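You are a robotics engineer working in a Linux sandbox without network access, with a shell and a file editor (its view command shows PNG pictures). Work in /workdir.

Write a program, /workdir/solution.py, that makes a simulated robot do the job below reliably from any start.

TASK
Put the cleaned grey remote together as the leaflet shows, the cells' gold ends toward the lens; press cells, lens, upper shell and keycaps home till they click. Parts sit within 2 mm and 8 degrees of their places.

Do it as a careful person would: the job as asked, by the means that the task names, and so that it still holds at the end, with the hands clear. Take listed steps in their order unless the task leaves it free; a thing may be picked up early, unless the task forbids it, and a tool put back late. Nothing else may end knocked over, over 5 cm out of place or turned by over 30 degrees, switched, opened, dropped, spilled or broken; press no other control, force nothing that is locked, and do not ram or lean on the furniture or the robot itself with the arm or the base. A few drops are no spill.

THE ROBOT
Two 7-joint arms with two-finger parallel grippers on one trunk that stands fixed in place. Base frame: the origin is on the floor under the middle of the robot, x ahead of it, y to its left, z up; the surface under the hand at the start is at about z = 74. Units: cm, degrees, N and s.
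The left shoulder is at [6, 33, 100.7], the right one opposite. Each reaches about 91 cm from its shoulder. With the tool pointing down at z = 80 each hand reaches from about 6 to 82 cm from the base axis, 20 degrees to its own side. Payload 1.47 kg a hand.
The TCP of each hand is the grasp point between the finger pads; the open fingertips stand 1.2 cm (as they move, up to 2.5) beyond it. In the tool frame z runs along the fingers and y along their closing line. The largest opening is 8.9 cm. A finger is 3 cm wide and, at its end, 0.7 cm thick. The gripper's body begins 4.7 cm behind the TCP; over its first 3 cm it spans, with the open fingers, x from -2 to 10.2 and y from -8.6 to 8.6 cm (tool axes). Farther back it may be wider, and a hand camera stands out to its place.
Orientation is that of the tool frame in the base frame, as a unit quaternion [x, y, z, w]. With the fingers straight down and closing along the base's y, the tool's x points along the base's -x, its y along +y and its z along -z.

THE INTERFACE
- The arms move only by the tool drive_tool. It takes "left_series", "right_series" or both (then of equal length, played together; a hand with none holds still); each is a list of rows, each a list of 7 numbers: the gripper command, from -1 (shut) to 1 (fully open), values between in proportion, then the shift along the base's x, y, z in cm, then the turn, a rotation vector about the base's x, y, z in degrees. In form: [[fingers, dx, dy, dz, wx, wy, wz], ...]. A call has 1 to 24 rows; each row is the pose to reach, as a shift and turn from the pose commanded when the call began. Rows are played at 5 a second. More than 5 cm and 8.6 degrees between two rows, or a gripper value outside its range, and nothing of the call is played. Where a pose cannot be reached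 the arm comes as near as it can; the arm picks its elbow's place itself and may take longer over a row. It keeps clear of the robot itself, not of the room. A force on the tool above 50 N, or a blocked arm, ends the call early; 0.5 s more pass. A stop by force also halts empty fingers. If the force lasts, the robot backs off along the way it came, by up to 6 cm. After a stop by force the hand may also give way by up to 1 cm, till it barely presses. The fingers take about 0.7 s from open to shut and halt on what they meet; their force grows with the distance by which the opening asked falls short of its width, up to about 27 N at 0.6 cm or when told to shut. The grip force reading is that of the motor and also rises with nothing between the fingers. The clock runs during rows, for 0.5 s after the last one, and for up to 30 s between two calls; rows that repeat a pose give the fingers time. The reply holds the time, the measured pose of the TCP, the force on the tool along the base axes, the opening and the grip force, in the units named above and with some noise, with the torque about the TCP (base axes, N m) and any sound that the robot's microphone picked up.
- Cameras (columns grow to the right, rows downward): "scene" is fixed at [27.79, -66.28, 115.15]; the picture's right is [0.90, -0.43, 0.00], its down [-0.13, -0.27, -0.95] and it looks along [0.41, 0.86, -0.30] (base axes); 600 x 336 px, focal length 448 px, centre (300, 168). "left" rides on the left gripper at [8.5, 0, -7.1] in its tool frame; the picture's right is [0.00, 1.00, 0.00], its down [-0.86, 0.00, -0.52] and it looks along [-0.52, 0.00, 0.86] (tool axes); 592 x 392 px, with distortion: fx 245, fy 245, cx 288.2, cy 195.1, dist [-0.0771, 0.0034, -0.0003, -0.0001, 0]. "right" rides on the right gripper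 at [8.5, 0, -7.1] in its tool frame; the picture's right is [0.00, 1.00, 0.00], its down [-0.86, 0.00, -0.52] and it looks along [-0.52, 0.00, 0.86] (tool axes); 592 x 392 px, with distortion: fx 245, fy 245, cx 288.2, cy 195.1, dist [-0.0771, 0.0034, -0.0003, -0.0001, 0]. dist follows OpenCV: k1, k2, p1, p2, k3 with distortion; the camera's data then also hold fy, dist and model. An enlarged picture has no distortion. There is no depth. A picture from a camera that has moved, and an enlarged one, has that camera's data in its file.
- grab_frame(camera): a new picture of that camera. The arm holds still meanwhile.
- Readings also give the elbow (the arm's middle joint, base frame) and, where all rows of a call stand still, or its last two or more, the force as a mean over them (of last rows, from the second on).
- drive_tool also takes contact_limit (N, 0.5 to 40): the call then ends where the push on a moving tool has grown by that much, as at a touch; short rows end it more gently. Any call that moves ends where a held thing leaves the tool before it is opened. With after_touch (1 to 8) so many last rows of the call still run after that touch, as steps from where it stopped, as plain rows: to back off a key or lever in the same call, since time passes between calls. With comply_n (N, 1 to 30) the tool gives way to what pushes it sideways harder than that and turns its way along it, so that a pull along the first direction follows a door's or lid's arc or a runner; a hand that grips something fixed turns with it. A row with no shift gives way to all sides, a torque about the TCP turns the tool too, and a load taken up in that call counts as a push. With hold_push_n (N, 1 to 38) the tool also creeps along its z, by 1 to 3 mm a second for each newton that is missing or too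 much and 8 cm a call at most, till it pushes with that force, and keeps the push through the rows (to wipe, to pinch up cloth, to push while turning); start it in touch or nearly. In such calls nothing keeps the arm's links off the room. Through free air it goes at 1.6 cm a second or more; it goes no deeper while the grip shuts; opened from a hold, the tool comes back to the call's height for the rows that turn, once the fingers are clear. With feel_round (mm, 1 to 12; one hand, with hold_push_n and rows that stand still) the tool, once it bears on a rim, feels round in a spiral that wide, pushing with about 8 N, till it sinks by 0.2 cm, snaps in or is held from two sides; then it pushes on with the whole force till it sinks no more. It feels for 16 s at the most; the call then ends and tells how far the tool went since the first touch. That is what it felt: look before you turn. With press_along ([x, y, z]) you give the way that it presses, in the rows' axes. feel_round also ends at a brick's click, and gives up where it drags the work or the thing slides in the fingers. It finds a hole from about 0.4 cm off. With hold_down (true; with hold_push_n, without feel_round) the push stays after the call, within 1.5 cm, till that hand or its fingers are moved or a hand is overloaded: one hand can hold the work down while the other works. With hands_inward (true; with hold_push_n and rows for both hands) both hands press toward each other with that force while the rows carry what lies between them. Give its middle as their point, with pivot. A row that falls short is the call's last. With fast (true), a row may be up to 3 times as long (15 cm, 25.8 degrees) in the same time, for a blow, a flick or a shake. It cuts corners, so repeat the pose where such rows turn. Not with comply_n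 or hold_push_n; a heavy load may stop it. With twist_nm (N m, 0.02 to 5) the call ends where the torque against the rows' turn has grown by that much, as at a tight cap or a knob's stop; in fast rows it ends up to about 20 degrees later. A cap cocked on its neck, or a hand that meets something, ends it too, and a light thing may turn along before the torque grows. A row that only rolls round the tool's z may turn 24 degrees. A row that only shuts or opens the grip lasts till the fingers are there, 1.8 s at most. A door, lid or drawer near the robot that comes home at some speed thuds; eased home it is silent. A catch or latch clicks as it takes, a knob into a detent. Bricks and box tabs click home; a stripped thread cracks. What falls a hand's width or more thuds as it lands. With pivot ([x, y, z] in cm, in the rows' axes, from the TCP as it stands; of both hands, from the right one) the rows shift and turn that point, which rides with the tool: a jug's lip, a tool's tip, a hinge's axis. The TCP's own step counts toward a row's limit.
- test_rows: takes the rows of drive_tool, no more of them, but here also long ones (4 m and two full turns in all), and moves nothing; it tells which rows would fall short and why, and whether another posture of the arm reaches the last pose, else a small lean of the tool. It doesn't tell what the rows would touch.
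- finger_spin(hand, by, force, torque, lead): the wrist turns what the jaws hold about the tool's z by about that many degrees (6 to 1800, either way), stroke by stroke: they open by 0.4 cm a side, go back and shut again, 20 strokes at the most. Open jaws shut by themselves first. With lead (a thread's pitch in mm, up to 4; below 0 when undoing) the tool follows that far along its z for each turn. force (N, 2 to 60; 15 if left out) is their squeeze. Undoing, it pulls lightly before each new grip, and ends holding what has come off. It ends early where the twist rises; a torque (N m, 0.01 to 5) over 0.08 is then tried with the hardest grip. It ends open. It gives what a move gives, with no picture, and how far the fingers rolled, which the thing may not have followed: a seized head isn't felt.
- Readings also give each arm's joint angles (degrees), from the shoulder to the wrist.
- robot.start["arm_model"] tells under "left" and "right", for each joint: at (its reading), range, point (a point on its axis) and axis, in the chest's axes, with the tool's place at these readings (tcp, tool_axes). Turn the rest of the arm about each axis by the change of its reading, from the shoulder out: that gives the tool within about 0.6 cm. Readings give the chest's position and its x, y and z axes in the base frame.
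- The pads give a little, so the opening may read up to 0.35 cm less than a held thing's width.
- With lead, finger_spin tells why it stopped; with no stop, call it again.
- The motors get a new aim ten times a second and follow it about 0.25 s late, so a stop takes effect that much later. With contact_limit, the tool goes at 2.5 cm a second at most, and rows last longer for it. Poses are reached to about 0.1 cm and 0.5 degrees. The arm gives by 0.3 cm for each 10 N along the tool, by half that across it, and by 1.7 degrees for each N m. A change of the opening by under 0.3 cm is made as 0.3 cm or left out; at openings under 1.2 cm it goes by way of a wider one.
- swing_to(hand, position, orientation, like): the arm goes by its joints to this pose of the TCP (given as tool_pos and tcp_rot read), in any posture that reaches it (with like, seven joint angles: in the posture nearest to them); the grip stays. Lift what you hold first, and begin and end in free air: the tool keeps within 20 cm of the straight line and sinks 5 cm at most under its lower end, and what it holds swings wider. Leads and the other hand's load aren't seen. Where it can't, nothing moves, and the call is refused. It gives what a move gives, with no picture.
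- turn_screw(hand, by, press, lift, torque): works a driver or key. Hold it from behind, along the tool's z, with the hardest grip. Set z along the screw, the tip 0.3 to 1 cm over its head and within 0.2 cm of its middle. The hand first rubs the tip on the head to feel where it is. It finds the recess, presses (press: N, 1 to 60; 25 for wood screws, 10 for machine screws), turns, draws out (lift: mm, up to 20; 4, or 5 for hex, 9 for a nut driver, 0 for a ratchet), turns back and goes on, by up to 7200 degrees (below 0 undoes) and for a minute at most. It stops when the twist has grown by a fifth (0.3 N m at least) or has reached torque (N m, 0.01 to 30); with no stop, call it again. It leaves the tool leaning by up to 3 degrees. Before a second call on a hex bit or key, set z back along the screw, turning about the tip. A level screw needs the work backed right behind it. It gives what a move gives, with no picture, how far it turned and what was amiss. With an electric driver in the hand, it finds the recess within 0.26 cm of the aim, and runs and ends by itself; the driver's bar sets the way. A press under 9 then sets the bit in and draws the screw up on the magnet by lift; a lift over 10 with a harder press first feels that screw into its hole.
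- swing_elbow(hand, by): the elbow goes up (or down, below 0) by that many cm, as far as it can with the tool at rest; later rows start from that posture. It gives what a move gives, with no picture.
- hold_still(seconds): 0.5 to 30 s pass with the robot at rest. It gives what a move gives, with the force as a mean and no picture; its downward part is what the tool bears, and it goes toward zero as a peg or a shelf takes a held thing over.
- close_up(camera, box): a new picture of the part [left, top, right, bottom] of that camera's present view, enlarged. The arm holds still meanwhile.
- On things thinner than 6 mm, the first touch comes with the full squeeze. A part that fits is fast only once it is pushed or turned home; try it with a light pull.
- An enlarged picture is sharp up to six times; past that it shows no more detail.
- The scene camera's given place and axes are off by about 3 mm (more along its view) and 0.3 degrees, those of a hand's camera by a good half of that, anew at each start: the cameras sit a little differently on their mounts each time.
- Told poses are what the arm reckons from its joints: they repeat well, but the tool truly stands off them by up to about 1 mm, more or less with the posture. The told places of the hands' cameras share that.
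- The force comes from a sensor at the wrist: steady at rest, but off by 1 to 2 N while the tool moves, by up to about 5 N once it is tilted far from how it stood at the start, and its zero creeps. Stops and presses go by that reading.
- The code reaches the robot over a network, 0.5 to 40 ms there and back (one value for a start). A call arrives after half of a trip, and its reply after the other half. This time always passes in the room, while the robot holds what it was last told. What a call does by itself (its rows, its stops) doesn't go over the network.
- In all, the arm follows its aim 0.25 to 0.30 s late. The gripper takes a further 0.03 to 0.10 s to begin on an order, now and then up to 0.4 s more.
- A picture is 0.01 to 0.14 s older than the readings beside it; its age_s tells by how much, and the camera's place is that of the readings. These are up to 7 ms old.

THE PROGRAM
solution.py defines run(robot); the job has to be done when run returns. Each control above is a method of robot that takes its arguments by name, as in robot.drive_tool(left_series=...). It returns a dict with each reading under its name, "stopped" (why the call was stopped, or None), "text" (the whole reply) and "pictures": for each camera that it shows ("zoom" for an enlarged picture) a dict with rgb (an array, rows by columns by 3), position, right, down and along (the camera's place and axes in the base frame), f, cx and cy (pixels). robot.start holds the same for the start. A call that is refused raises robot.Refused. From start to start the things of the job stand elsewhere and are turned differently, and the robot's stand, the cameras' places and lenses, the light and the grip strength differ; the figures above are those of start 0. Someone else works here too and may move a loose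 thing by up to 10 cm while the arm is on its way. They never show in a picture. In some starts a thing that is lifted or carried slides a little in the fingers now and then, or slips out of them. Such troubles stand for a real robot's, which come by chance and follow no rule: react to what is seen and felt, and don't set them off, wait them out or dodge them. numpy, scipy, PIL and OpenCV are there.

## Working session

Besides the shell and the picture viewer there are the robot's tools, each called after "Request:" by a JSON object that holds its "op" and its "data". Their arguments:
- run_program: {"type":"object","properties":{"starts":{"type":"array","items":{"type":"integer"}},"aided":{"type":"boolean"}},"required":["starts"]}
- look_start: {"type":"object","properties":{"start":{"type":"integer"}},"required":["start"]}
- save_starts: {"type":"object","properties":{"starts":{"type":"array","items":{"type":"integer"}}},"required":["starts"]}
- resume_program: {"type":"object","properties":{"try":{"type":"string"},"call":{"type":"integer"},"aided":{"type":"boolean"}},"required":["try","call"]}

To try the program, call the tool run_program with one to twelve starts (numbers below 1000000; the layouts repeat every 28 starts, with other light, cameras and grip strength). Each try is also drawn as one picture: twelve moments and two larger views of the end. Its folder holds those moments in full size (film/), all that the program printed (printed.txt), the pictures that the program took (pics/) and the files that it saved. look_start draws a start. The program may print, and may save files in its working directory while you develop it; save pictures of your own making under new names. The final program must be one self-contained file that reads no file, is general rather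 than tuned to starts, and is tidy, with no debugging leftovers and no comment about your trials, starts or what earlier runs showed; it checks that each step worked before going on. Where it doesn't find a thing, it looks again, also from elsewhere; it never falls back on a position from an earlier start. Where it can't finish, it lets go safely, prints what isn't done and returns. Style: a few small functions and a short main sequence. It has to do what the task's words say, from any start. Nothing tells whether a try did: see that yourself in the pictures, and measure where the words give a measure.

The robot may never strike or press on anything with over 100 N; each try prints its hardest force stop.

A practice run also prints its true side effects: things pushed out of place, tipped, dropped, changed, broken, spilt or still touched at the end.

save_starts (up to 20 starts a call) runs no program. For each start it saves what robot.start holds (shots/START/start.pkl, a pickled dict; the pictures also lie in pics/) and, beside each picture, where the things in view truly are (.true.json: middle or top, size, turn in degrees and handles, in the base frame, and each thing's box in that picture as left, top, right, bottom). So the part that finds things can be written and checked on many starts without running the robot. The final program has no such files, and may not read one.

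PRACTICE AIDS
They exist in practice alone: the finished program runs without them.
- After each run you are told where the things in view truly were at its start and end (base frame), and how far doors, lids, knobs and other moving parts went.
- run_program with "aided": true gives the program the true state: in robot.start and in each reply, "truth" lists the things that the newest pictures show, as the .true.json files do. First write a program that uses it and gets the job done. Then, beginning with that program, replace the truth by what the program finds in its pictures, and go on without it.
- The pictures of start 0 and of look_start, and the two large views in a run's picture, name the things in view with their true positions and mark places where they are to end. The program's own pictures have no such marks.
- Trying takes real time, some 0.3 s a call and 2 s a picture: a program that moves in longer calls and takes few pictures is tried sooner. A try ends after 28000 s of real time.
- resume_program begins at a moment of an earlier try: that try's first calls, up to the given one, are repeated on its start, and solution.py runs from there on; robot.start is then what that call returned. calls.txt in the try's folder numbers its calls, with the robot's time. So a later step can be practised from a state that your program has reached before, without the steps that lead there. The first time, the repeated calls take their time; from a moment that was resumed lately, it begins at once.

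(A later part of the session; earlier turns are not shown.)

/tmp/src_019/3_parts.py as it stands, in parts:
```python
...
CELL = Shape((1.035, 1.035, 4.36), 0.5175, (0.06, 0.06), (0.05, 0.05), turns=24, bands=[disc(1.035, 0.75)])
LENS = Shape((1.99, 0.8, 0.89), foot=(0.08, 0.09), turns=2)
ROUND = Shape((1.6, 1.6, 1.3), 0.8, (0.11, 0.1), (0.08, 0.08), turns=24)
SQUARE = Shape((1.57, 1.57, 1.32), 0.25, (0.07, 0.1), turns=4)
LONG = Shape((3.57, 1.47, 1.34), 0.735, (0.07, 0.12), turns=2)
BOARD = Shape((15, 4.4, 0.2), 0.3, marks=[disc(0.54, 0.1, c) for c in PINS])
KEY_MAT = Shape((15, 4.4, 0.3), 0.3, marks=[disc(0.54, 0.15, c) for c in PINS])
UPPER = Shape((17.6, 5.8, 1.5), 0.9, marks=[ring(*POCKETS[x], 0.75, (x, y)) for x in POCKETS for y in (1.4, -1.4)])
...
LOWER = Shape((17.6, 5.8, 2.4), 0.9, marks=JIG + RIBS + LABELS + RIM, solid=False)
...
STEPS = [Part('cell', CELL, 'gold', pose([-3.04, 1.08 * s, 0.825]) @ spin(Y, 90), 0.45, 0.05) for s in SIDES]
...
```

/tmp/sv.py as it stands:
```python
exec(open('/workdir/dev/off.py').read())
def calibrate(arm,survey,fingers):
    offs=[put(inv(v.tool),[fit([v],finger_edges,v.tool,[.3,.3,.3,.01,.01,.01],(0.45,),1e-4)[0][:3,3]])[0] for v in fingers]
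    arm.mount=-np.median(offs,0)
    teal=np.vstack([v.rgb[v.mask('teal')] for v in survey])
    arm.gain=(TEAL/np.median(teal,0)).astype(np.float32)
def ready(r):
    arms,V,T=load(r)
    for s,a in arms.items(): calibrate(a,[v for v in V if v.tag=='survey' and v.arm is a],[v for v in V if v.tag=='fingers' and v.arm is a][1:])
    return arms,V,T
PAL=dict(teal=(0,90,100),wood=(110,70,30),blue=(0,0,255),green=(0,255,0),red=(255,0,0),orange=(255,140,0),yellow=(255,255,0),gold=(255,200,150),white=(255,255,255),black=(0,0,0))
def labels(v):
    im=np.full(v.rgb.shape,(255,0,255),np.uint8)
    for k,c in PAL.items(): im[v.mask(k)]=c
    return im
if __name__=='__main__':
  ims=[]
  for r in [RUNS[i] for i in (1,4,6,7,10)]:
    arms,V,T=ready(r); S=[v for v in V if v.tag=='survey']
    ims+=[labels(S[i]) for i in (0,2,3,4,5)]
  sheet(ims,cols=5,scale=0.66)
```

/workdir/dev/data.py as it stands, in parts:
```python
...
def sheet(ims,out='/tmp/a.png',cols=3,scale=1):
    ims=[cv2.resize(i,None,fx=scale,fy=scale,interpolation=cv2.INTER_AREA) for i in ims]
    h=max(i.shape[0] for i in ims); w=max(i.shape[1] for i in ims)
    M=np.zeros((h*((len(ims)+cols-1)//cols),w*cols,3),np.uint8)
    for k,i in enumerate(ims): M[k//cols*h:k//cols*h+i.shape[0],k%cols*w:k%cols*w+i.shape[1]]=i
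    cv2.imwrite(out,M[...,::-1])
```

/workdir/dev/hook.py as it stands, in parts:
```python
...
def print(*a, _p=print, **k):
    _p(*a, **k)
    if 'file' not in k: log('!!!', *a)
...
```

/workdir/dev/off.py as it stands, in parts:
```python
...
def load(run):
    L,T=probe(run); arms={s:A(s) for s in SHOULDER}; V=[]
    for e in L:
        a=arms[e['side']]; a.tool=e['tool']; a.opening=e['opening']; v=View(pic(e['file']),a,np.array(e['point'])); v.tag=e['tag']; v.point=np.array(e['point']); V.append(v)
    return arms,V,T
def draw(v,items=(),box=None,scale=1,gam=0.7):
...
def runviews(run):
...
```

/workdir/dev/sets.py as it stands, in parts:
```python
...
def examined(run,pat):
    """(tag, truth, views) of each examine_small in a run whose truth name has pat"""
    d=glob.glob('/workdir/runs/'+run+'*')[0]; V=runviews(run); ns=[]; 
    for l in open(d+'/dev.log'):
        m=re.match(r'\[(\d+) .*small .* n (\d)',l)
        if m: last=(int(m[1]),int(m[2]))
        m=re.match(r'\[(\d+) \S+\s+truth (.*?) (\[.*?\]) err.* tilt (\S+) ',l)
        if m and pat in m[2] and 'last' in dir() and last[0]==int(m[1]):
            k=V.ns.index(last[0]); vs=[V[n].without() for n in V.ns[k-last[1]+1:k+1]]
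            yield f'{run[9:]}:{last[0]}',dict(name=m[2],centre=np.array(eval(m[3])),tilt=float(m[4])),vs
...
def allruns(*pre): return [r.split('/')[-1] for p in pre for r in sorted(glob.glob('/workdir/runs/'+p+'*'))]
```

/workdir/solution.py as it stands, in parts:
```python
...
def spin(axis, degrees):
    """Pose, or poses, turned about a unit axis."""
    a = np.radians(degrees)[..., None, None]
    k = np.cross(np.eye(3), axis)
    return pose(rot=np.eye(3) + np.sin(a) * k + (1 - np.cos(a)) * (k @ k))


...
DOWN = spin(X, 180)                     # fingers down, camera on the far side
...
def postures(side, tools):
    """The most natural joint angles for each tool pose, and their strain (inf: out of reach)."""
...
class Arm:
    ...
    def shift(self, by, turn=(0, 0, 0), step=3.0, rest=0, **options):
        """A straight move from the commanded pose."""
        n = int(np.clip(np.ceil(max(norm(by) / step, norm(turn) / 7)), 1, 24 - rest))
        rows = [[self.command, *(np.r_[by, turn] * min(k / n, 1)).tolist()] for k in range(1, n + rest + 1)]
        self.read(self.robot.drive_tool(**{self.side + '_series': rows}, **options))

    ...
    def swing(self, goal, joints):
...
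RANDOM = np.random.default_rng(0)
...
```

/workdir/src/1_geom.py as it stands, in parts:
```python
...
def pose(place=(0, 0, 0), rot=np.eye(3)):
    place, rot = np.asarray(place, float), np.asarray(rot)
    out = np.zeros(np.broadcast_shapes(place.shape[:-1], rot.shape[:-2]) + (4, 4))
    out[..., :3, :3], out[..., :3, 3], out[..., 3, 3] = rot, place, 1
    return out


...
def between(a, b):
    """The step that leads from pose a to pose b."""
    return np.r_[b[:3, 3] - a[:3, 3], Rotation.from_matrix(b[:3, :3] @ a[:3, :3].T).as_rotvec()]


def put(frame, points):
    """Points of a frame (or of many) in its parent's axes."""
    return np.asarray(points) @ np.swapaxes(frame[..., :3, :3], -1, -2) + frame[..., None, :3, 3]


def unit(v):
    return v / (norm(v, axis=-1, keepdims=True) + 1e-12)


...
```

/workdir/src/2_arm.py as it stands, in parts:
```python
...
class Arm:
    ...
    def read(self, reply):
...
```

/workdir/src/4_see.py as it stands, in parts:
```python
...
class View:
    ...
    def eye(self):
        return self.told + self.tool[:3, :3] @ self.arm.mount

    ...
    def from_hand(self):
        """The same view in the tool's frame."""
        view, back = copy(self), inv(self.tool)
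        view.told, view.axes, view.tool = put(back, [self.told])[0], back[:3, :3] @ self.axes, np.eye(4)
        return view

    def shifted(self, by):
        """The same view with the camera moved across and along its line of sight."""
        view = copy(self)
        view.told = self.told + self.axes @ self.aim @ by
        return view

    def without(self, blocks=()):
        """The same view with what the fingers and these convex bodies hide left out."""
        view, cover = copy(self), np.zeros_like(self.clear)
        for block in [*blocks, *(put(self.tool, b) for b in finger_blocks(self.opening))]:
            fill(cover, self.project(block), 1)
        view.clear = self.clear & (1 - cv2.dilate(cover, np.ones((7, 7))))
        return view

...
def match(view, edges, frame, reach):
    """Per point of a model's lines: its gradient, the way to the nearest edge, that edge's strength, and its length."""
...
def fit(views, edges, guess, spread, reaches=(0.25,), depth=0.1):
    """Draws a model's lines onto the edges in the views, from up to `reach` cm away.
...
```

```bash
cd /workdir && cat > dev/replay.py <<'E'
exec(open('/workdir/dev/sets.py').read())
SH={'cell':CELL,'lens':LENS,'circuit':BOARD,'key':KEY_MAT,'upper':UPPER,'black':ROUND,'red':ROUND,'white':ROUND,'green':LONG,'blue':LONG,'yellow':SQUARE,'orange':SQUARE}
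def events(run):
    d=glob.glob('/workdir/runs/'+run+'*')[0]; V=runviews(run); remote=None; step=0
    for l in open(d+'/dev.log'):
        m=re.match(r'\[(\d+) \S+ +(.*)',l)
        if not m: continue
        n,b=int(m[1]),m[2]
        if b.startswith('at ') and remote is None: remote=pose([float(x) for x in b[b.index('[')+1:b.index(']')].split()])
        if b.startswith('pressed True') or (b.startswith('check')): step+=1
        if b.startswith('PLAN'): sh=SH[b.split()[1]]
        for k in ('in hand','remote'):
            if b.startswith(k): yield k,n,V[n],sh,step,remote,b
def remote_view(v,sh,step,remote):
    hidden=[put(v.tool@inv(v.grip),sh.points)]; seated=[put(remote@p.seat,p.shape.points) for p in STEPS[:step]]
    shape,guess=(UPPER,remote@STEPS[5].seat) if step>5 else (LOWER,remote)
    return v.without(hidden+seated[6 if step>5 else 0:]),shape,guess
E
cat > /tmp/r1.py <<'E'
exec(open('/workdir/dev/replay.py').read())
for run in allruns(*sys.argv[1:]):
    print('==',run); last=None; cnt={}
    for k,n,v,sh,step,remote,b in events(run):
        cnt[k,step]=cnt.get((k,step),0)+1
        if cnt[k,step]>1: continue
        if k=='in hand':
            g=inv(v.grip); f=fit([v.from_hand()],sh.edges,g,[0.1, 0.02, 0.003, 0.3, 0.1, 0.3], (0.15,)); s=fit([v.from_hand()],sh.edges,g,[0.3, 0.02, 0.3, 0.3, 8, 0.3], (0.6, 0.3, 0.12))
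            print(n,STEPS[step].name[:6].ljust(6),v.arm.side[0],'hand',between(g,f.pose)[:2].round(2),'d %.2f q %.2f'%(f.shifts[0,2],f.share),'slid',between(g,s.pose)[[0,2]].round(2),'q %.2f'%s.share,end=' | ')
        else:
            w,shape,g=remote_view(v,sh,step,remote); f=fit([w],shape.edges,g,[0.15, 0.15, 0.003, 0.02, 0.02, 0.4], (0.3, 0.1))
            print('remote',between(g,f.pose)[:2].round(2),'d %.2f q %.2f'%(f.shifts[0,2],f.share),'was',b[-4:])
E
python3 /tmp/r1.py 018 019
```

```text
== 018_start5
54 cell   r hand [0.08 0.01] d -0.07 q 0.50 slid [-0.07  0.15] q 0.63 | remote [0.01 0.04] d 0.02 q 0.59 was 0.58
119 cell   r hand [-0.1   0.03] d 0.03 q 0.61 slid [-0.06 -0.04] q 0.61 | remote [-0.3   0.02] d 0.10 q 0.48 was 0.53
433 lens   l hand [ 0.05 -0.01] d -0.07 q 0.71 slid [-0.01  0.07] q 0.71 | remote [0.04 0.01] d 0.02 q 0.44 was 0.44
463 circui l hand [0.03 0.01] d -0.11 q 0.76 slid [-0.03  0.06] q 0.79 | remote [-0.05  0.09] d 0.09 q 0.62 was 0.54
488 key ma l hand [0.05 0.01] d -0.09 q 0.76 slid [0.   0.09] q 0.81 | remote [-0.06  0.02] d 0.07 q 0.76 was 0.75
510 upper  l hand [-0.03  0.  ] d 0.11 q 0.88 slid [ 0.03 -0.08] q 0.88 | remote [ 0.03 -0.06] d 0.01 q 0.86 was 0.87
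545 black  l hand [0.02 0.02] d 0.07 q 0.66 slid [ 0.07 -0.05] q 0.67 | remote [-0.05  0.01] d 0.07 q 0.78 was 0.78
577 red ke l hand [0.05 0.02] d -0.03 q 0.71 slid [0.03 0.02] q 0.73 | remote [-0.02  0.06] d 0.01 q 0.86 was 0.85
615 green  r hand [-0.13  0.02] d 0.06 q 0.50 slid [-0.01 -0.17] q 0.54 | remote [-0.04  0.03] d 0.03 q 0.89 was 0.88
654 blue k l hand [ 0.01 -0.01] d -0.07 q 0.59 slid [-0.04  0.06] q 0.60 | remote [-0.01  0.01] d 0.01 q 0.89 was 0.88
695 yellow l hand [ 0.02 -0.01] d -0.04 q 0.61 slid [-0.01  0.03] q 0.62 | remote [-0.    0.07] d 0.04 q 0.91 was 0.91
734 orange l hand [-0.01  0.07] d 0.02 q 0.22 slid [-0.08  0.36] q 0.69 | remote [-0.04  0.07] d 0.02 q 0.89 was 0.88
769 white  l hand [ 0.05 -0.01] d 0.06 q 0.66 slid [ 0.09 -0.04] q 0.67 | remote [-0.    0.07] d 0.03 q 0.93 was 0.91
804 white  l hand [0.03 0.  ] d 0.06 q 0.66 slid [ 0.06 -0.04] q 0.67 | remote [-0.04  0.03] d 0.08 q 0.72 was 0.72
841 white  l hand [ 0.   -0.02] d 0.04 q 0.70 slid [ 0.03 -0.04] q 0.71 | remote [-0.01  0.05] d 0.03 q 0.92 was 0.91
884 white  l hand [-0.01  0.02] d 0.08 q 0.66 slid [ 0.04 -0.06] q 0.66 | remote [-0.05  0.03] d 0.09 q 0.78 was 0.77
== 019_start106
54 cell   r hand [ 0.05 -0.1 ] d 0.02 q 0.35 slid [0.06 0.09] q 0.50 | remote [-0.03 -0.16] d 0.03 q 0.60 was 0.55
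88 cell   r hand [-0.    0.01] d 0.01 q 0.60 slid [-0.36  0.33] q 0.52 | remote [ 0.05 -0.07] d 0.03 q 0.58 was 0.57
== 019_start110
54 cell   r hand [ 0.03 -0.  ] d -0.03 q 0.61 slid [0.01 0.03] q 0.61 | remote [0.03 0.05] d -0.07 q 0.63 was 0.54
89 cell   r hand [-0.1  -0.09] d -0.00 q 0.51 slid [-0.05 -0.05] q 0.53 | remote [ 0.06 -0.09] d 0.04 q 0.60 was 0.55
188 lens   r hand [0.03 0.  ] d -0.08 q 0.79 slid [-0.03  0.08] q 0.80 | remote [-0.04  0.02] d 0.01 q 0.43 was 0.43
225 circui l hand [ 0.04 -0.03] d -0.00 q 0.77 slid [0.04 0.  ] q 0.77 | remote [0.05 0.09] d 0.11 q 0.65 was 0.62
253 key ma l hand [ 0.1  -0.01] d 0.04 q 0.77 slid [ 0.12 -0.03] q 0.77 | remote [-0.05  0.13] d 0.10 q 0.73 was 0.66
== 019_start84
54 cell   r hand [-0.09  0.09] d 0.06 q 0.31 slid [-0.02 -0.06] q 0.44 | remote [0.17 0.09] d 0.12 q 0.57 was 0.51
93 cell   r hand [ 0.01 -0.05] d -0.03 q 0.61 slid [-0.13  0.1 ] q 0.56 | remote [-0.02 -0.11] d 0.06 q 0.57 was 0.52
196 lens   l hand [-0.11 -0.02] d 0.19 q 0.72 slid [ 0.06 -0.19] q 0.75 | remote [-0.02 -0.04] d 0.07 q 0.34 was 0.32
230 circui l hand [-0.12 -0.  ] d 0.15 q 0.64 slid [ 0.19 -0.06] q 0.62 | remote [-0.06 -0.26] d -0.04 q 0.56 was 0.41
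252 key ma l hand [-0.05 -0.02] d 0.11 q 0.38 slid [-0.23 -0.27] q 0.54 | remote [ 0.05 -0.23] d -0.05 q 0.73 was 0.48
== 019_start87
92 cell   r hand [-0.07 -0.01] d -0.00 q 0.47 slid [-0.68  0.51] q 0.60 | remote [-0.27  0.03] d 0.08 q 0.45 was 0.47
128 cell   r hand [0.07 0.03] d 0.08 q 0.58 slid [ 0.13 -0.08] q 0.60 | remote [ 0.03 -0.07] d 0.10 q 0.56 was 0.44
268 lens   l hand [ 0.07 -0.01] d -0.10 q 0.74 slid [-0.02  0.1 ] q 0.76 | remote [ 0.34 -0.02] d -0.02 q 0.39 was 0.26
== 019_start95
54 cell   r hand [0.09 0.01] d -0.01 q 0.61 slid [0.06 0.03] q 0.61 | remote [ 0.14 -0.04] d 0.02 q 0.55 was 0.57
95 cell   r hand [ 0.04 -0.05] d 0.02 q 0.20 slid [ 0.09 -0.07] q 0.38 | remote [ 0.09 -0.27] d 0.03 q 0.59 was 0.31
== 019_start97
54 cell   r hand [ 0.01 -0.06] d -0.04 q 0.48 slid [-0.04  0.04] q 0.56 | remote [ 0.1  -0.01] d -0.05 q 0.66 was 0.63
88 cell   r hand [ 0.14 -0.05] d -0.05 q 0.61 slid [0.08 0.05] q 0.62 | remote [0. 0.] d 0.03 q 0.61 was 0.62
206 lens   r hand [ 0.19 -0.01] d -0.08 q 0.73 slid [0.11 0.08] q 0.73 | remote [0.12 0.  ] d -0.01 q 0.40 was 0.39
243 circui l hand [-0.05  0.04] d -0.03 q 0.79 slid [-0.07  0.03] q 0.79 | remote [-0.08 -0.05] d 0.18 q 0.69 was 0.59
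267 key ma l hand [-0.   -0.02] d 0.11 q 0.81 slid [ 0.06 -0.09] q 0.81 | remote [-0.06  0.05] d 0.14 q 0.70 was 0.66
```

```bash
cd /workdir && cat > /tmp/r2.py <<'E'
exec(open('/workdir/dev/replay.py').read())
ims=[]
for a in sys.argv[2:]:
    run,ns=a.split(':'); ns=[int(x) for x in ns.split(',')]
    for k,n,v,sh,step,remote,b in events(run):
        if n not in ns: continue
        if k=='in hand':
            g=inv(v.grip); w=v.from_hand(); f=fit([w],sh.edges,g,[0.1, 0.02, 0.003, 0.3, 0.1, 0.3], (0.15,)); shape=sh
        else:
            w,shape,g=remote_view(v,sh,step,remote); f=fit([w],shape.edges,g,[0.15, 0.15, 0.003, 0.02, 0.02, 0.4], (0.3, 0.1))
        print(a,n,between(g,f.pose)[:3],f.share,v.opening); ims.append(draw(w.shifted(f.shifts[0]),[(shape.edges,f.pose)],scale=float(sys.argv[1]),gam=.55))
sheet(ims,cols=2 if float(sys.argv[1])>1.1 else 3)
E
python3 /tmp/r2.py 1.35 019_start95:95,96 019_start84:54,55 019_start87:92,269
```

```text
019_start95:95,96 95 [ 0.04  -0.055  0.   ] 0.1987611597644541 1.0
019_start95:95,96 96 [ 0.091 -0.266  0.   ] 0.5895527281374594 1.0
019_start84:54,55 54 [-0.086  0.09  -0.   ] 0.3072934272739666 1.06
019_start84:54,55 55 [0.172 0.085 0.   ] 0.5746983071306575 1.06
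019_start87:92,269 92 [-0.074 -0.013 -0.   ] 0.46521683824262894 1.05
019_start87:92,269 269 [ 0.338 -0.016 -0.   ] 0.387772967391786 2.01
```

View /tmp/a.png

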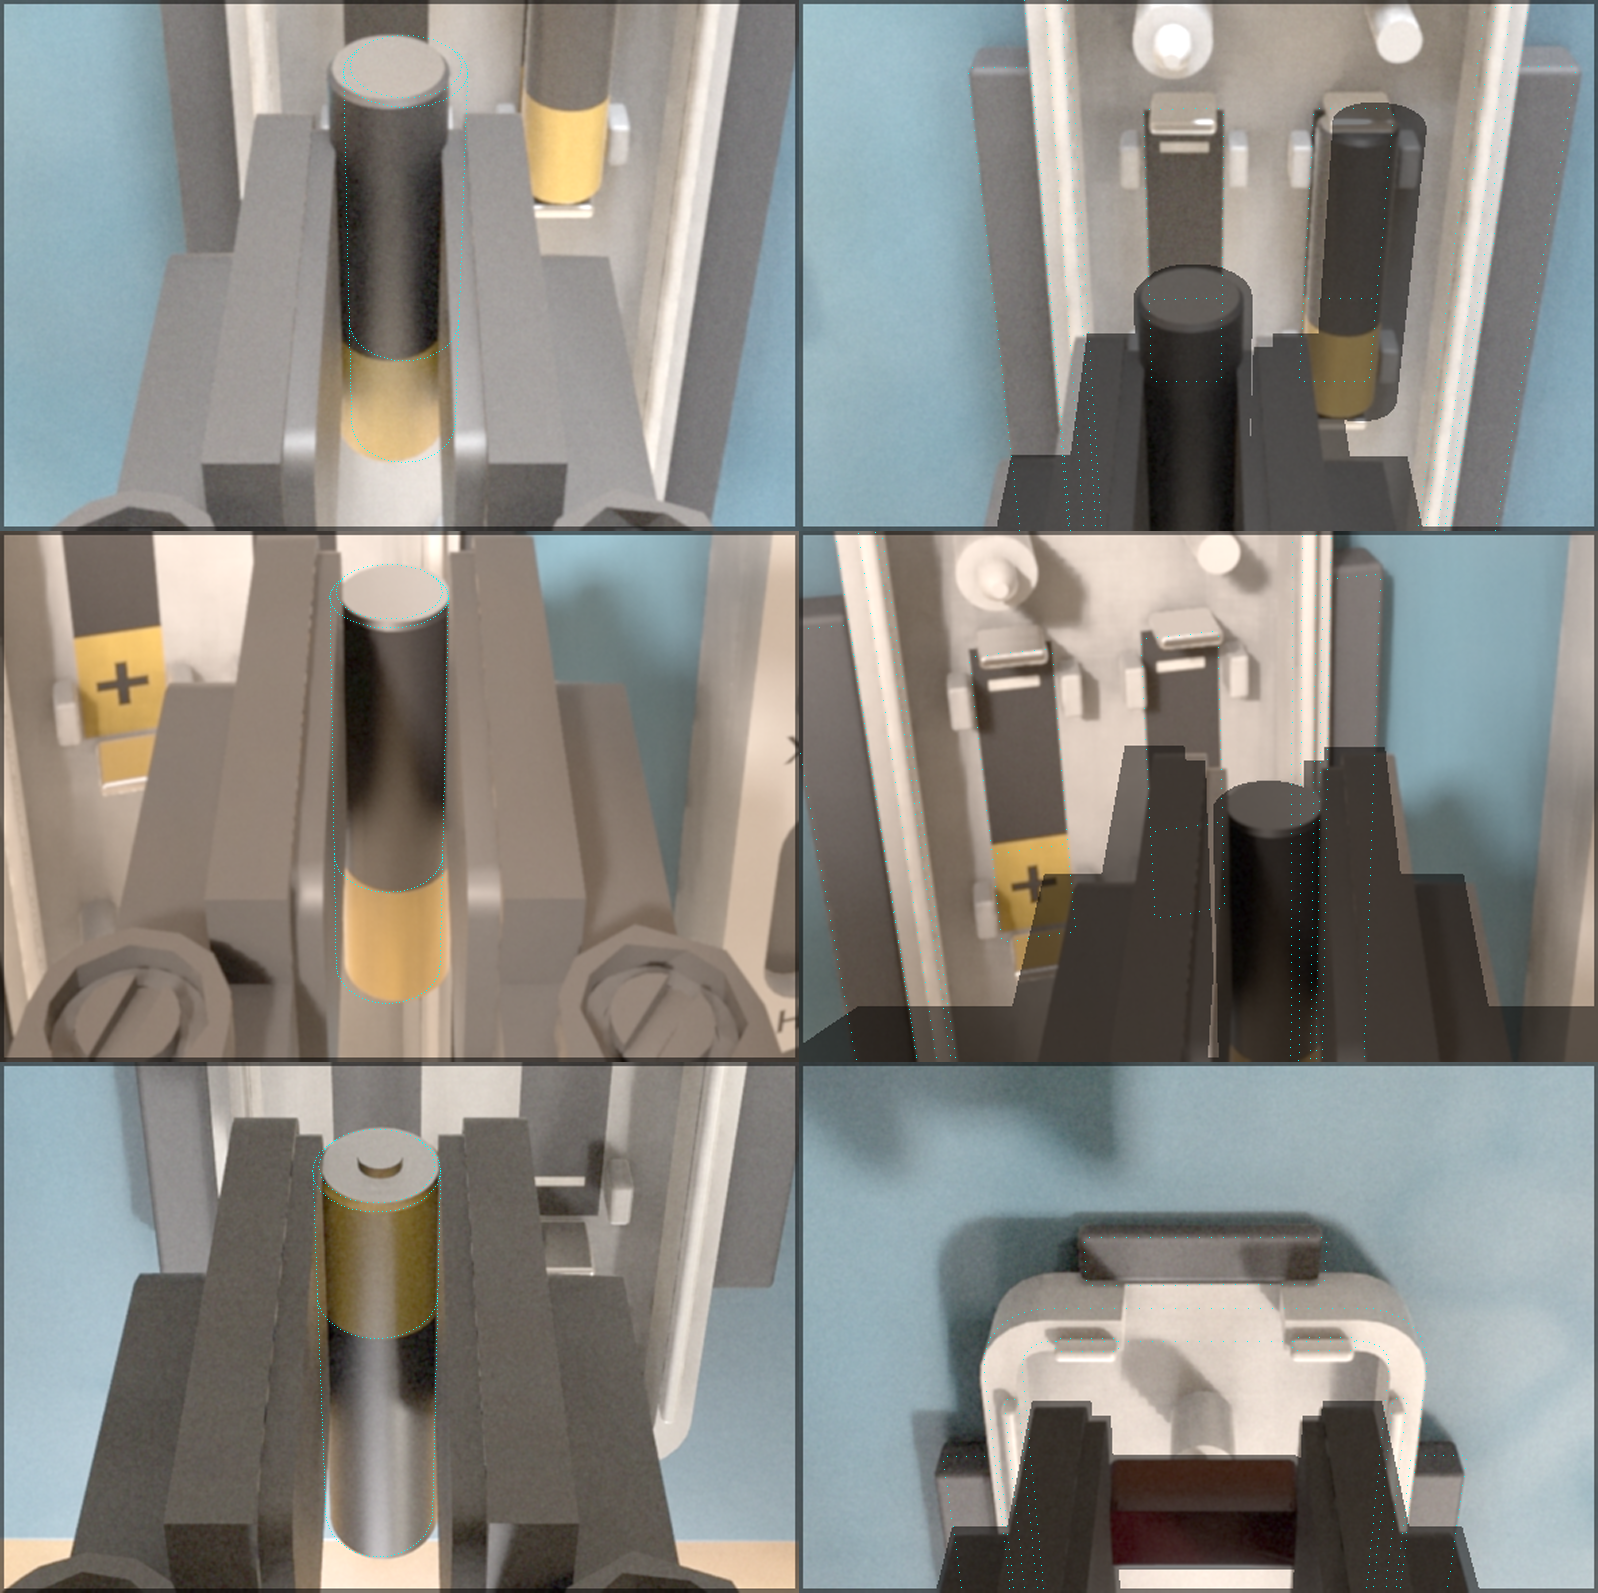

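```bash
cd /workdir && grep -h gauge runs/01[89]_*/dev.log | cut -c1-100; cat > /tmp/g1.py <<'E'
exec(open('/workdir/dev/replay.py').read())
ims=[]
def gauge_views(run):
    V=runviews(run); out={}
    for n in V.ns[:20]:
        v=V[n]
        if v.f>700:
            a=copy(v.arm); a.mount=np.zeros(3); w=copy(v); w.arm=a; w=w.from_hand()
            sight=(np.array([1,0,1.])-w.eye)@w.axes; w.scale=w.f/sight[2]; w.aim=unit(np.array([np.cross(Y, sight), np.cross(sight, np.cross(Y, sight)), sight])).T
            out.setdefault(a.side,[]).append(w)
    return out
if __name__=='__main__':
 for run in allruns('018','019'):
  for side,ws in gauge_views(run).items():
    F=[fit([w],finger_edges,np.eye(4),[.3]*3+[.01]*3,(.45,),1e-4) for w in ws]
    print(run,side,*[f'{(-f.pose[:3,3]).round(2)} {f.share:.2f}' for f in F],[w.opening for w in ws])
    if (run[9:],side) in (('95','right'),('84','left'),('87','right')): ims+=[draw(w,[(finger_edges,f.pose)],gam=.5,scale=1.3) for w,f in list(zip(ws,F))[:2]]
 sheet(ims,cols=2)
E
python3 /tmp/g1.py
```

```text
[18 17s] gauge left [-0.05  0.1  -0.05] [0.06 0.03 0.03] [187.39 202.49 212.02]
[36 30s] gauge right [ 0.01 -0.14 -0.18] [0.04 0.04 0.04] [146.05 153.19 159.23]
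[18 15s] gauge left [-0.01 -0.1  -0.07] [0.03 0.06 0.03] [247.89 270.45 278.12]
[36 27s] gauge right [ 0.09 -0.17  0.23] [0.03 0.02 0.03] [260.23 270.9  276.24]
[18 16s] gauge left [0.08 0.11 0.37] [0.61 0.03 0.02] [180.91 188.71 194.71]
[36 27s] gauge right [-0.04  0.1  -0.05] [0.03 0.1  0.02] [182.83 192.76 195.08]
[18 15s] gauge left [ 0.09  0.14 -0.25] [0.39 0.13 0.51] [226.65 232.48 238.6 ]
[36 27s] gauge right [-0.03  0.12 -0.09] [0.08 0.04 0.03] [156.46 155.01 154.9 ]
[18 15s] gauge left [-0.06 -0.06  0.08] [0.03 0.04 0.04] [192.59 200.97 210.82]
[36 26s] gauge right [-0.27  0.08  0.57] [0.01 0.06 0.03] [142.42 155.44 163.76]
[18 15s] gauge left [ 0.2  -0.12  0.24] [0.6  0.05 0.02] [162.61 174.37 177.46]
[36 28s] gauge right [ 0.03 -0.01 -0.02] [0.02 0.04 0.03] [188.85 204.82 215.41]
[18 15s] gauge left [ 0.1   0.06 -0.2 ] [0.08 0.12 0.04] [176.05 185.41 188.31]
[36 28s] gauge right [-0.08  0.08  0.28] [0.38 0.06 0.46] [236.38 237.4  230.55]
018_start5 left [-0.05  0.1  -0.05] 0.79 [-0.05  0.11 -0.05] 0.76 [-0.    0.1  -0.03] 0.76 [-0.06  0.08 -0.06] 0.79 [5.01, 5.01, 5.01, 5.01]
018_start5 right [ 0.01 -0.17 -0.15] 0.79 [-0.01 -0.14 -0.19] 0.73 [ 0.02 -0.13 -0.17] 0.80 [ 0.03 -0.15 -0.19] 0.74 [5.01, 5.01, 5.01, 5.01]
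019_start106 left [-0.03 -0.12 -0.07] 0.64 [-0.   -0.09 -0.08] 0.68 [-0.01 -0.08 -0.1 ] 0.66 [ 0.01 -0.13 -0.07] 0.61 [5.0, 5.0, 5.0, 5.0]
019_start106 right [ 0.1  -0.18  0.23] 0.64 [ 0.1  -0.16  0.22] 0.74 [ 0.07 -0.17  0.25] 0.73 [ 0.08 -0.17  0.22] 0.76 [5.0, 5.0, 5.0, 5.0]
019_start110 left [0.09 0.1  0.38] 0.74 [0.16 0.12 0.34] 0.83 [0.15 0.09 0.37] 0.84 [0.07 0.12 0.37] 0.83 [5.0, 5.0, 5.0, 5.0]
019_start110 right [-0.02  0.11 -0.05] 0.79 [-0.05  0.07 -0.06] 0.80 [-0.04  0.17 -0.06] 0.84 [-0.05  0.09 -0.05] 0.74 [5.0, 5.0, 5.0, 5.0]
019_start84 left [-0.04  0.19 -0.07] 0.74 [-0.04  0.18 -0.08] 0.76 [-0.03  0.19 -0.06] 0.78 [-0.03  0.19 -0.06] 0.69 [5.02, 5.02, 5.02, 5.02]
019_start84 right [-0.04  0.12 -0.07] 0.70 [-0.05  0.13 -0.08] 0.74 [-0.02  0.1  -0.1 ] 0.76 [-0.03  0.14 -0.1 ] 0.68 [5.02, 5.02, 5.02, 5.02]
019_start87 left [-0.06 -0.07  0.1 ] 0.80 [-0.03 -0.07  0.06] 0.83 [-0.05 -0.05  0.08] 0.77 [-0.06 -0.03  0.08] 0.81 [5.01, 5.01, 5.01, 5.01]
019_start87 right [-0.27  0.09  0.58] 0.78 [-0.27  0.07  0.55] 0.79 [-0.26  0.13  0.57] 0.76 [-0.27  0.08  0.57] 0.80 [5.01, 5.01, 5.01, 5.01]
019_start95 left [ 0.18 -0.1   0.23] 0.78 [ 0.23 -0.09  0.23] 0.82 [ 0.22 -0.14  0.24] 0.82 [ 0.21 -0.14  0.25] 0.79 [5.0, 5.0, 5.0, 5.0]
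019_start95 right [ 0.04 -0.03 -0.04] 0.76 [ 0.03 -0.03 -0.03] 0.77 [ 0.03  0.   -0.02] 0.72 [ 0.01  0.01 -0.01] 0.76 [5.0, 5.0, 5.0, 5.0]
019_start97 left [ 0.06  0.05 -0.18] 0.74 [ 0.13  0.06 -0.22] 0.80 [ 0.12 -0.03 -0.18] 0.81 [ 0.07  0.08 -0.22] 0.68 [5.01, 5.01, 5.01, 5.01]
019_start97 right [-0.07  0.1   0.31] 0.77 [-0.11  0.07  0.28] 0.79 [-0.04  0.16  0.25] 0.80 [-0.08  0.09  0.27] 0.79 [5.01, 5.01, 5.01, 5.01]
```

View /tmp/a.png

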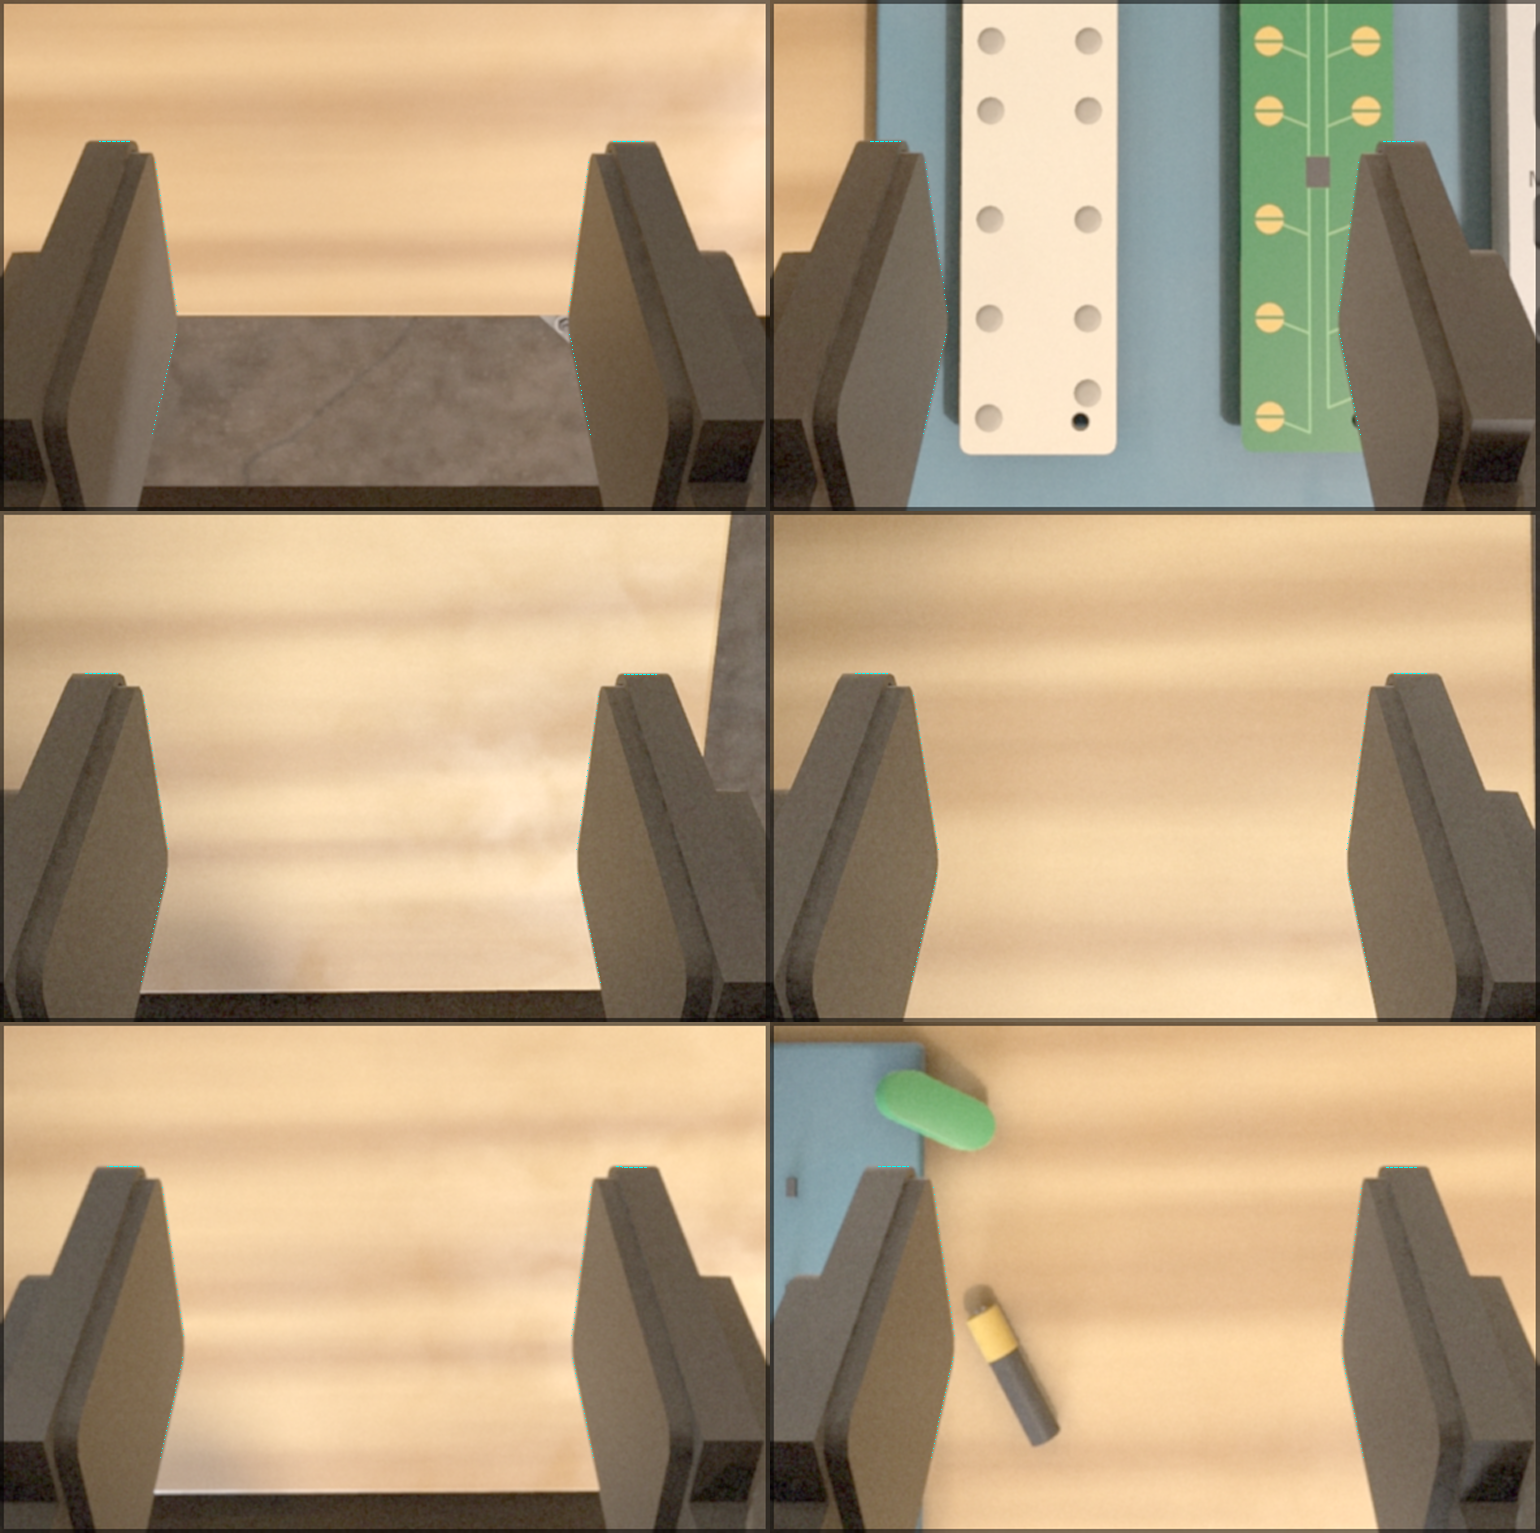

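```bash
cd /workdir && cat > /tmp/g2.py <<'E'
exec(open('/workdir/dev/replay.py').read())
for run in allruns('019')[2:5]:
    V=runviews(run); d=glob.glob('/workdir/runs/'+run+'*')[0]; fs=sorted(glob.glob(d+'/pics/*_zoom.json'),key=lambda f:int(f.split('/')[-1].split('_')[0]))
    R=[]
    for n,f in list(zip(V.ns,fs))[:70]:
        v=V[n].from_hand(); J=json.load(open(f)); R.append([n,V[n].arm.side=='left',*v.told,*v.axes[:,2],*v.axes[:,0],J['age_s']])
    R=np.array(R)
    for s in (0,1):
        Q=R[R[:,1]==s]; print(run,s,np.median(Q[:,2:],0),'\n   sd',Q[:,2:].std(0),'\n   max',abs(Q[:,2:]-np.median(Q[:,2:],0)).max(0))
    if '95' in run: print(R[(R[:,0]>90)&(R[:,0]<100)])
print(J)
E
python3 /tmp/g2.py; sed -n '88,100p' runs/019_start95/calls.txt | cut -c1-260; grep -n "^\[\(8[5-9]\|9[0-9]\|10[0-9]\) " runs/019_start95/dev.log | cut -c1-200
```

```text
019_start84 0 [ 8.515 -0.069 -7.118 -0.517 -0.     0.856  0.     1.     0.     0.032] 
   sd [0.04  0.047 0.024 0.001 0.001 0.    0.001 0.    0.001 0.01 ] 
   max [0.097 0.162 0.079 0.002 0.002 0.001 0.002 0.    0.002 0.018]
019_start84 1 [ 8.472 -0.022 -7.051 -0.517 -0.     0.856  0.     1.     0.     0.026] 
   sd [0.036 0.103 0.033 0.001 0.001 0.001 0.002 0.    0.001 0.01 ] 
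   max [0.113 0.375 0.12  0.003 0.007 0.001 0.007 0.    0.003 0.02 ]
019_start87 0 [ 8.519  0.073 -7.114 -0.517  0.     0.856 -0.     1.    -0.     0.086] 
   sd [0.047 0.047 0.021 0.001 0.001 0.    0.001 0.    0.001 0.01 ] 
   max [0.105 0.174 0.064 0.002 0.002 0.001 0.005 0.    0.002 0.018]
019_start87 1 [ 8.529  0.005 -7.03  -0.517 -0.     0.856 -0.001  1.    -0.     0.088] 
   sd [0.025 0.03  0.023 0.001 0.001 0.    0.001 0.    0.001 0.009] 
   max [0.065 0.052 0.062 0.002 0.001 0.001 0.002 0.    0.002 0.017]
019_start95 0 [ 8.498  0.059 -7.12  -0.518  0.001  0.856  0.001  1.    -0.001  0.11 ] 
   sd [0.044 0.066 0.019 0.001 0.001 0.    0.001 0.    0.001 0.01 ] 
   max [0.105 0.154 0.049 0.002 0.003 0.001 0.002 0.    0.003 0.018]
019_start95 1 [ 8.522  0.026 -7.038 -0.518  0.002  0.855  0.002  1.    -0.001  0.112] 
   sd [0.016 0.02  0.017 0.001 0.001 0.    0.001 0.    0.001 0.01 ] 
   max [0.037 0.034 0.05  0.001 0.002 0.001 0.001 0.    0.002 0.02 ]
[[95.     0.     8.554 -0.08  -7.133 -0.517 -0.001  0.856  0.001  1.     0.002  0.108]
 [96.     0.     8.564 -0.07  -7.133 -0.517 -0.001  0.856  0.001  1.     0.002  0.115]]
{'position': [49.21, -32.78, 107.58], 'right': [-0.0013, -1.0, -0.0008], 'down': [-0.9443, 0.001, 0.3291], 'along': [-0.3291, 0.0012, -0.9443], 'f': 444.5, 'cx': 295.8, 'cy': 360.9, 'age_s': 0.116}
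88 96.0 s drive_tool
89 96.9 s drive_tool
90 97.7 s drive_tool
91 101.5 s drive_tool
92 102.6 s drive_tool
93 104.0 s drive_tool
94 107.8 s swing_to
95 107.8 s close_up
96 108.0 s close_up
97 109.6 s drive_tool
98 110.4 s drive_tool
99 111.1 s drive_tool
100 111.9 s drive_tool
31:[87 95s] relook [ 0.11  0.07 -0.  ] q 0.69 cover 1.71
32:[91 102s] descend [-0.05 -0.04  0.01] [ 0.4 -0.2  0.3] None
33:[92 103s] closed 1.0 [ 0.3 -0.1  0.5]
34:[95 108s] in hand [ 0.03 -0.06 -0.  ] q 0.20 [ 0.11 -0.14 -0.09] pitch 0.8 q 0.39
35:[95 108s] SLID
36:[96 108s] remote [ 0.12 -0.17 -0.  ] [-0.    0.   -0.59] q 0.31
37:[102 116s] descend [-0.01 -0.01  0.49] [-0.1 -0.1  0.8] stopped in row 13 (right hand): the force on the tool changed by as much as was asked; the commanded pose now lies on the row's line, as far 
38:[102 116s] short 0.49 rest 0
39:[105 118s] in hand [-0.03 -0.03  0.  ] q 0.51 [-0.06 -0.04  0.03] pitch -0.1 q 0.52
40:[106 118s] remote [ 0.14 -0.17 -0.  ] [-0.    0.   -0.65] q 0.29
41:[106 118s] !!! cell: its seat is not to be made out
```

```bash
cd /workdir && cat > dev/t2.py <<'E'

def run(robot):
    np.set_printoptions(precision=3, suppress=True, linewidth=200)
    arm = Arm(robot, 'right')
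    def cam(p): return put(inv(arm.tool), [p['position']])[0]
    print('start', cam(robot.start['pictures']['right']))
    for k in range(7):
        g = pose([RANDOM.uniform(50, 70), RANDOM.uniform(-30, 0), 90]) @ spin(Z, RANDOM.uniform(-120, 120)) @ spin(Y, -15) @ DOWN
        q, s = postures('right', g[None])
        if np.isinf(s[0]): continue
        arm.swing(g, q[0]); t = arm.tool
        r = robot.close_up(camera='right', box=[200, 150, 400, 280])
        if k == 0: print([x for x in r])
        print('swing', (arm.tool - g)[:3, 3], cam(r['pictures']['zoom']), r.get('time_s'), r.get('right_tool_pos', t[:3, 3]) - t[:3, 3])
        for j in range(2):
            arm.read(robot.hold_still(seconds=0.5))
            p = robot.close_up(camera='right', box=[200, 150, 400, 280])['pictures']['zoom']
            print('   hold', (arm.tool - g)[:3, 3], cam(p), np.array(p['position']) - r['pictures']['zoom']['position'])
        arm.shift([1, 1, -2]); g = pose([1, 1, -2]) @ g
        p = robot.close_up(camera='right', box=[200, 150, 400, 280])['pictures']['zoom']
        print('   shift', (arm.tool - g)[:3, 3], cam(p))
E
cat src/*.py dev/t2.py > solution.py
```

```text
(no output)
```

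Request:
{"op": "run_program", "data": {"starts": [95], "aided": true}}

```text
start 95: the program ran to its end; ended at 38 s after 48 calls; force stops 0; side effects: none; picture: runs/020_start95/film.png
truly, at the start (base frame, cm): green circuit board middle [57.0, 23.0, 75.7], turned -90.0 degrees; cream key mat middle [57.0, 31.0, 75.7], turned -90.0 degrees; black and gold cell middle [46.3, -24.0, 75.4], turned 87.0 degrees; black and gold cell middle [58.9, -28.8, 74.5], turned 118.0 degrees; dark red lens middle [70.1, -20.1, 75.0], turned -139.0 degrees; upper remote shell middle [57.0, 14.8, 75.6], turned -90.0 degrees; round red keycap middle [49.0, -7.5, 75.5], turned -90.0 degrees; round black keycap middle [54.0, -11.5, 75.5], turned -90.0 degrees; long blue keycap middle [67.9, -10.9, 75.5], turned 68.0 degrees; long green keycap middle [66.9, -26.6, 75.3], turned -23.0 degrees; square orange keycap middle [49.0, -16.0, 75.5], turned -90.0 degrees; square yellow keycap middle [54.0, -3.0, 75.5], turned -90.0 degrees; round white keycap middle [49.0, -3.0, 75.5], turned -90.0 degrees; round white keycap middle [58.2, -7.0, 75.5], turned -90.0 degrees; round white keycap middle [54.5, -16.0, 75.5], turned -90.0 degrees; round white keycap middle [65.1, -6.3, 75.5], turned -156.0 degrees
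truly, at the end (base frame, cm): green circuit board middle [57.0, 23.0, 75.7], turned -90.0 degrees; cream key mat middle [57.0, 31.0, 75.7], turned -90.0 degrees; black and gold cell middle [46.3, -24.0, 75.4], turned 87.0 degrees; black and gold cell middle [58.9, -28.8, 74.5], turned 118.0 degrees; dark red lens middle [70.1, -20.1, 75.0], turned -139.0 degrees; upper remote shell middle [57.0, 14.8, 75.6], turned -90.0 degrees; round red keycap middle [49.0, -7.5, 75.5], turned -90.0 degrees; round black keycap middle [54.0, -11.5, 75.5], turned -90.0 degrees; long blue keycap middle [67.9, -10.9, 75.5], turned 68.0 degrees; long green keycap middle [66.9, -26.6, 75.3], turned -23.0 degrees; square orange keycap middle [49.0, -16.0, 75.5], turned -90.0 degrees; square yellow keycap middle [54.0, -3.0, 75.5], turned -90.0 degrees; round white keycap middle [49.0, -3.0, 75.5], turned -90.0 degrees; round white keycap middle [58.2, -7.0, 75.5], turned -90.0 degrees; round white keycap middle [54.5, -16.0, 75.5], turned -90.0 degrees; round white keycap middle [65.1, -6.3, 75.5], turned -156.0 degrees
start [ 8.54 -0.08 -7.12]
['stopped', 'text', '2.89 times; it has an f, cx and cy of its own', 'truth', 'pictures']
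swing [-0.019 -0.014 -0.04 ] [ 8.597 -0.018 -7.089] None [0. 0. 0.]
   hold [-0.029 -0.014 -0.01 ] [ 8.602 -0.031 -7.088] [ 0.   -0.01  0.03]
   hold [-0.029 -0.014 -0.01 ] [ 8.602 -0.031 -7.088] [ 0.   -0.01  0.03]
   shift [ 0.071 -0.064  0.09 ] [ 8.585  0.016 -7.086]
swing [-0.051 -0.008 -0.02 ] [ 8.48  -0.034 -7.135] None [0. 0. 0.]
   hold [-0.031 -0.008 -0.01 ] [ 8.479 -0.024 -7.135] [0.03 0.   0.01]
   hold [-0.031 -0.008 -0.01 ] [ 8.479 -0.024 -7.135] [0.03 0.   0.01]
   shift [0.029 0.042 0.02 ] [ 8.456 -0.006 -7.1  ]
swing [ 0.007 -0.055 -0.02 ] [ 8.515  0.068 -7.116] None [0. 0. 0.]
   hold [-0.023 -0.035 -0.03 ] [ 8.519  0.073 -7.126] [-0.03  0.03  0.  ]
   hold [-0.023 -0.025 -0.03 ] [ 8.517  0.083 -7.126] [-0.03  0.03  0.  ]
   shift [ 0.017 -0.015  0.1  ] [ 8.492  0.087 -7.12 ]
swing [ 0.022 -0.048 -0.03 ] [ 8.447  0.026 -7.143] None [0. 0. 0.]
   hold [ 0.042 -0.008  0.   ] [ 8.447  0.038 -7.147] [-0.01  0.05  0.04]
   hold [0.042 0.002 0.   ] [ 8.437  0.044 -7.139] [-0.01  0.05  0.03]
   shift [-0.038 -0.028  0.01 ] [ 8.465  0.036 -7.131]
swing [-0.043  0.015 -0.02 ] [ 8.506  0.064 -7.112] None [0. 0. 0.]
   hold [-0.023  0.025 -0.03 ] [ 8.5    0.078 -7.129] [ 0.03  0.01 -0.01]
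   hold [-0.023  0.025 -0.03 ] [ 8.502  0.078 -7.139] [0.03 0.01 0.  ]
   shift [ 0.027 -0.035 -0.05 ] [ 8.478  0.045 -7.104]
swing [-0.004 -0.001 -0.02 ] [ 8.603 -0.006 -7.113] None [0. 0. 0.]
   hold [-0.004  0.009 -0.01 ] [ 8.601 -0.017 -7.096] [0.02 0.01 0.  ]
   hold [-0.004  0.009 -0.01 ] [ 8.601 -0.017 -7.096] [0.02 0.01 0.  ]
   shift [ 0.006 -0.021 -0.01 ] [ 8.578 -0.04  -7.083]
```

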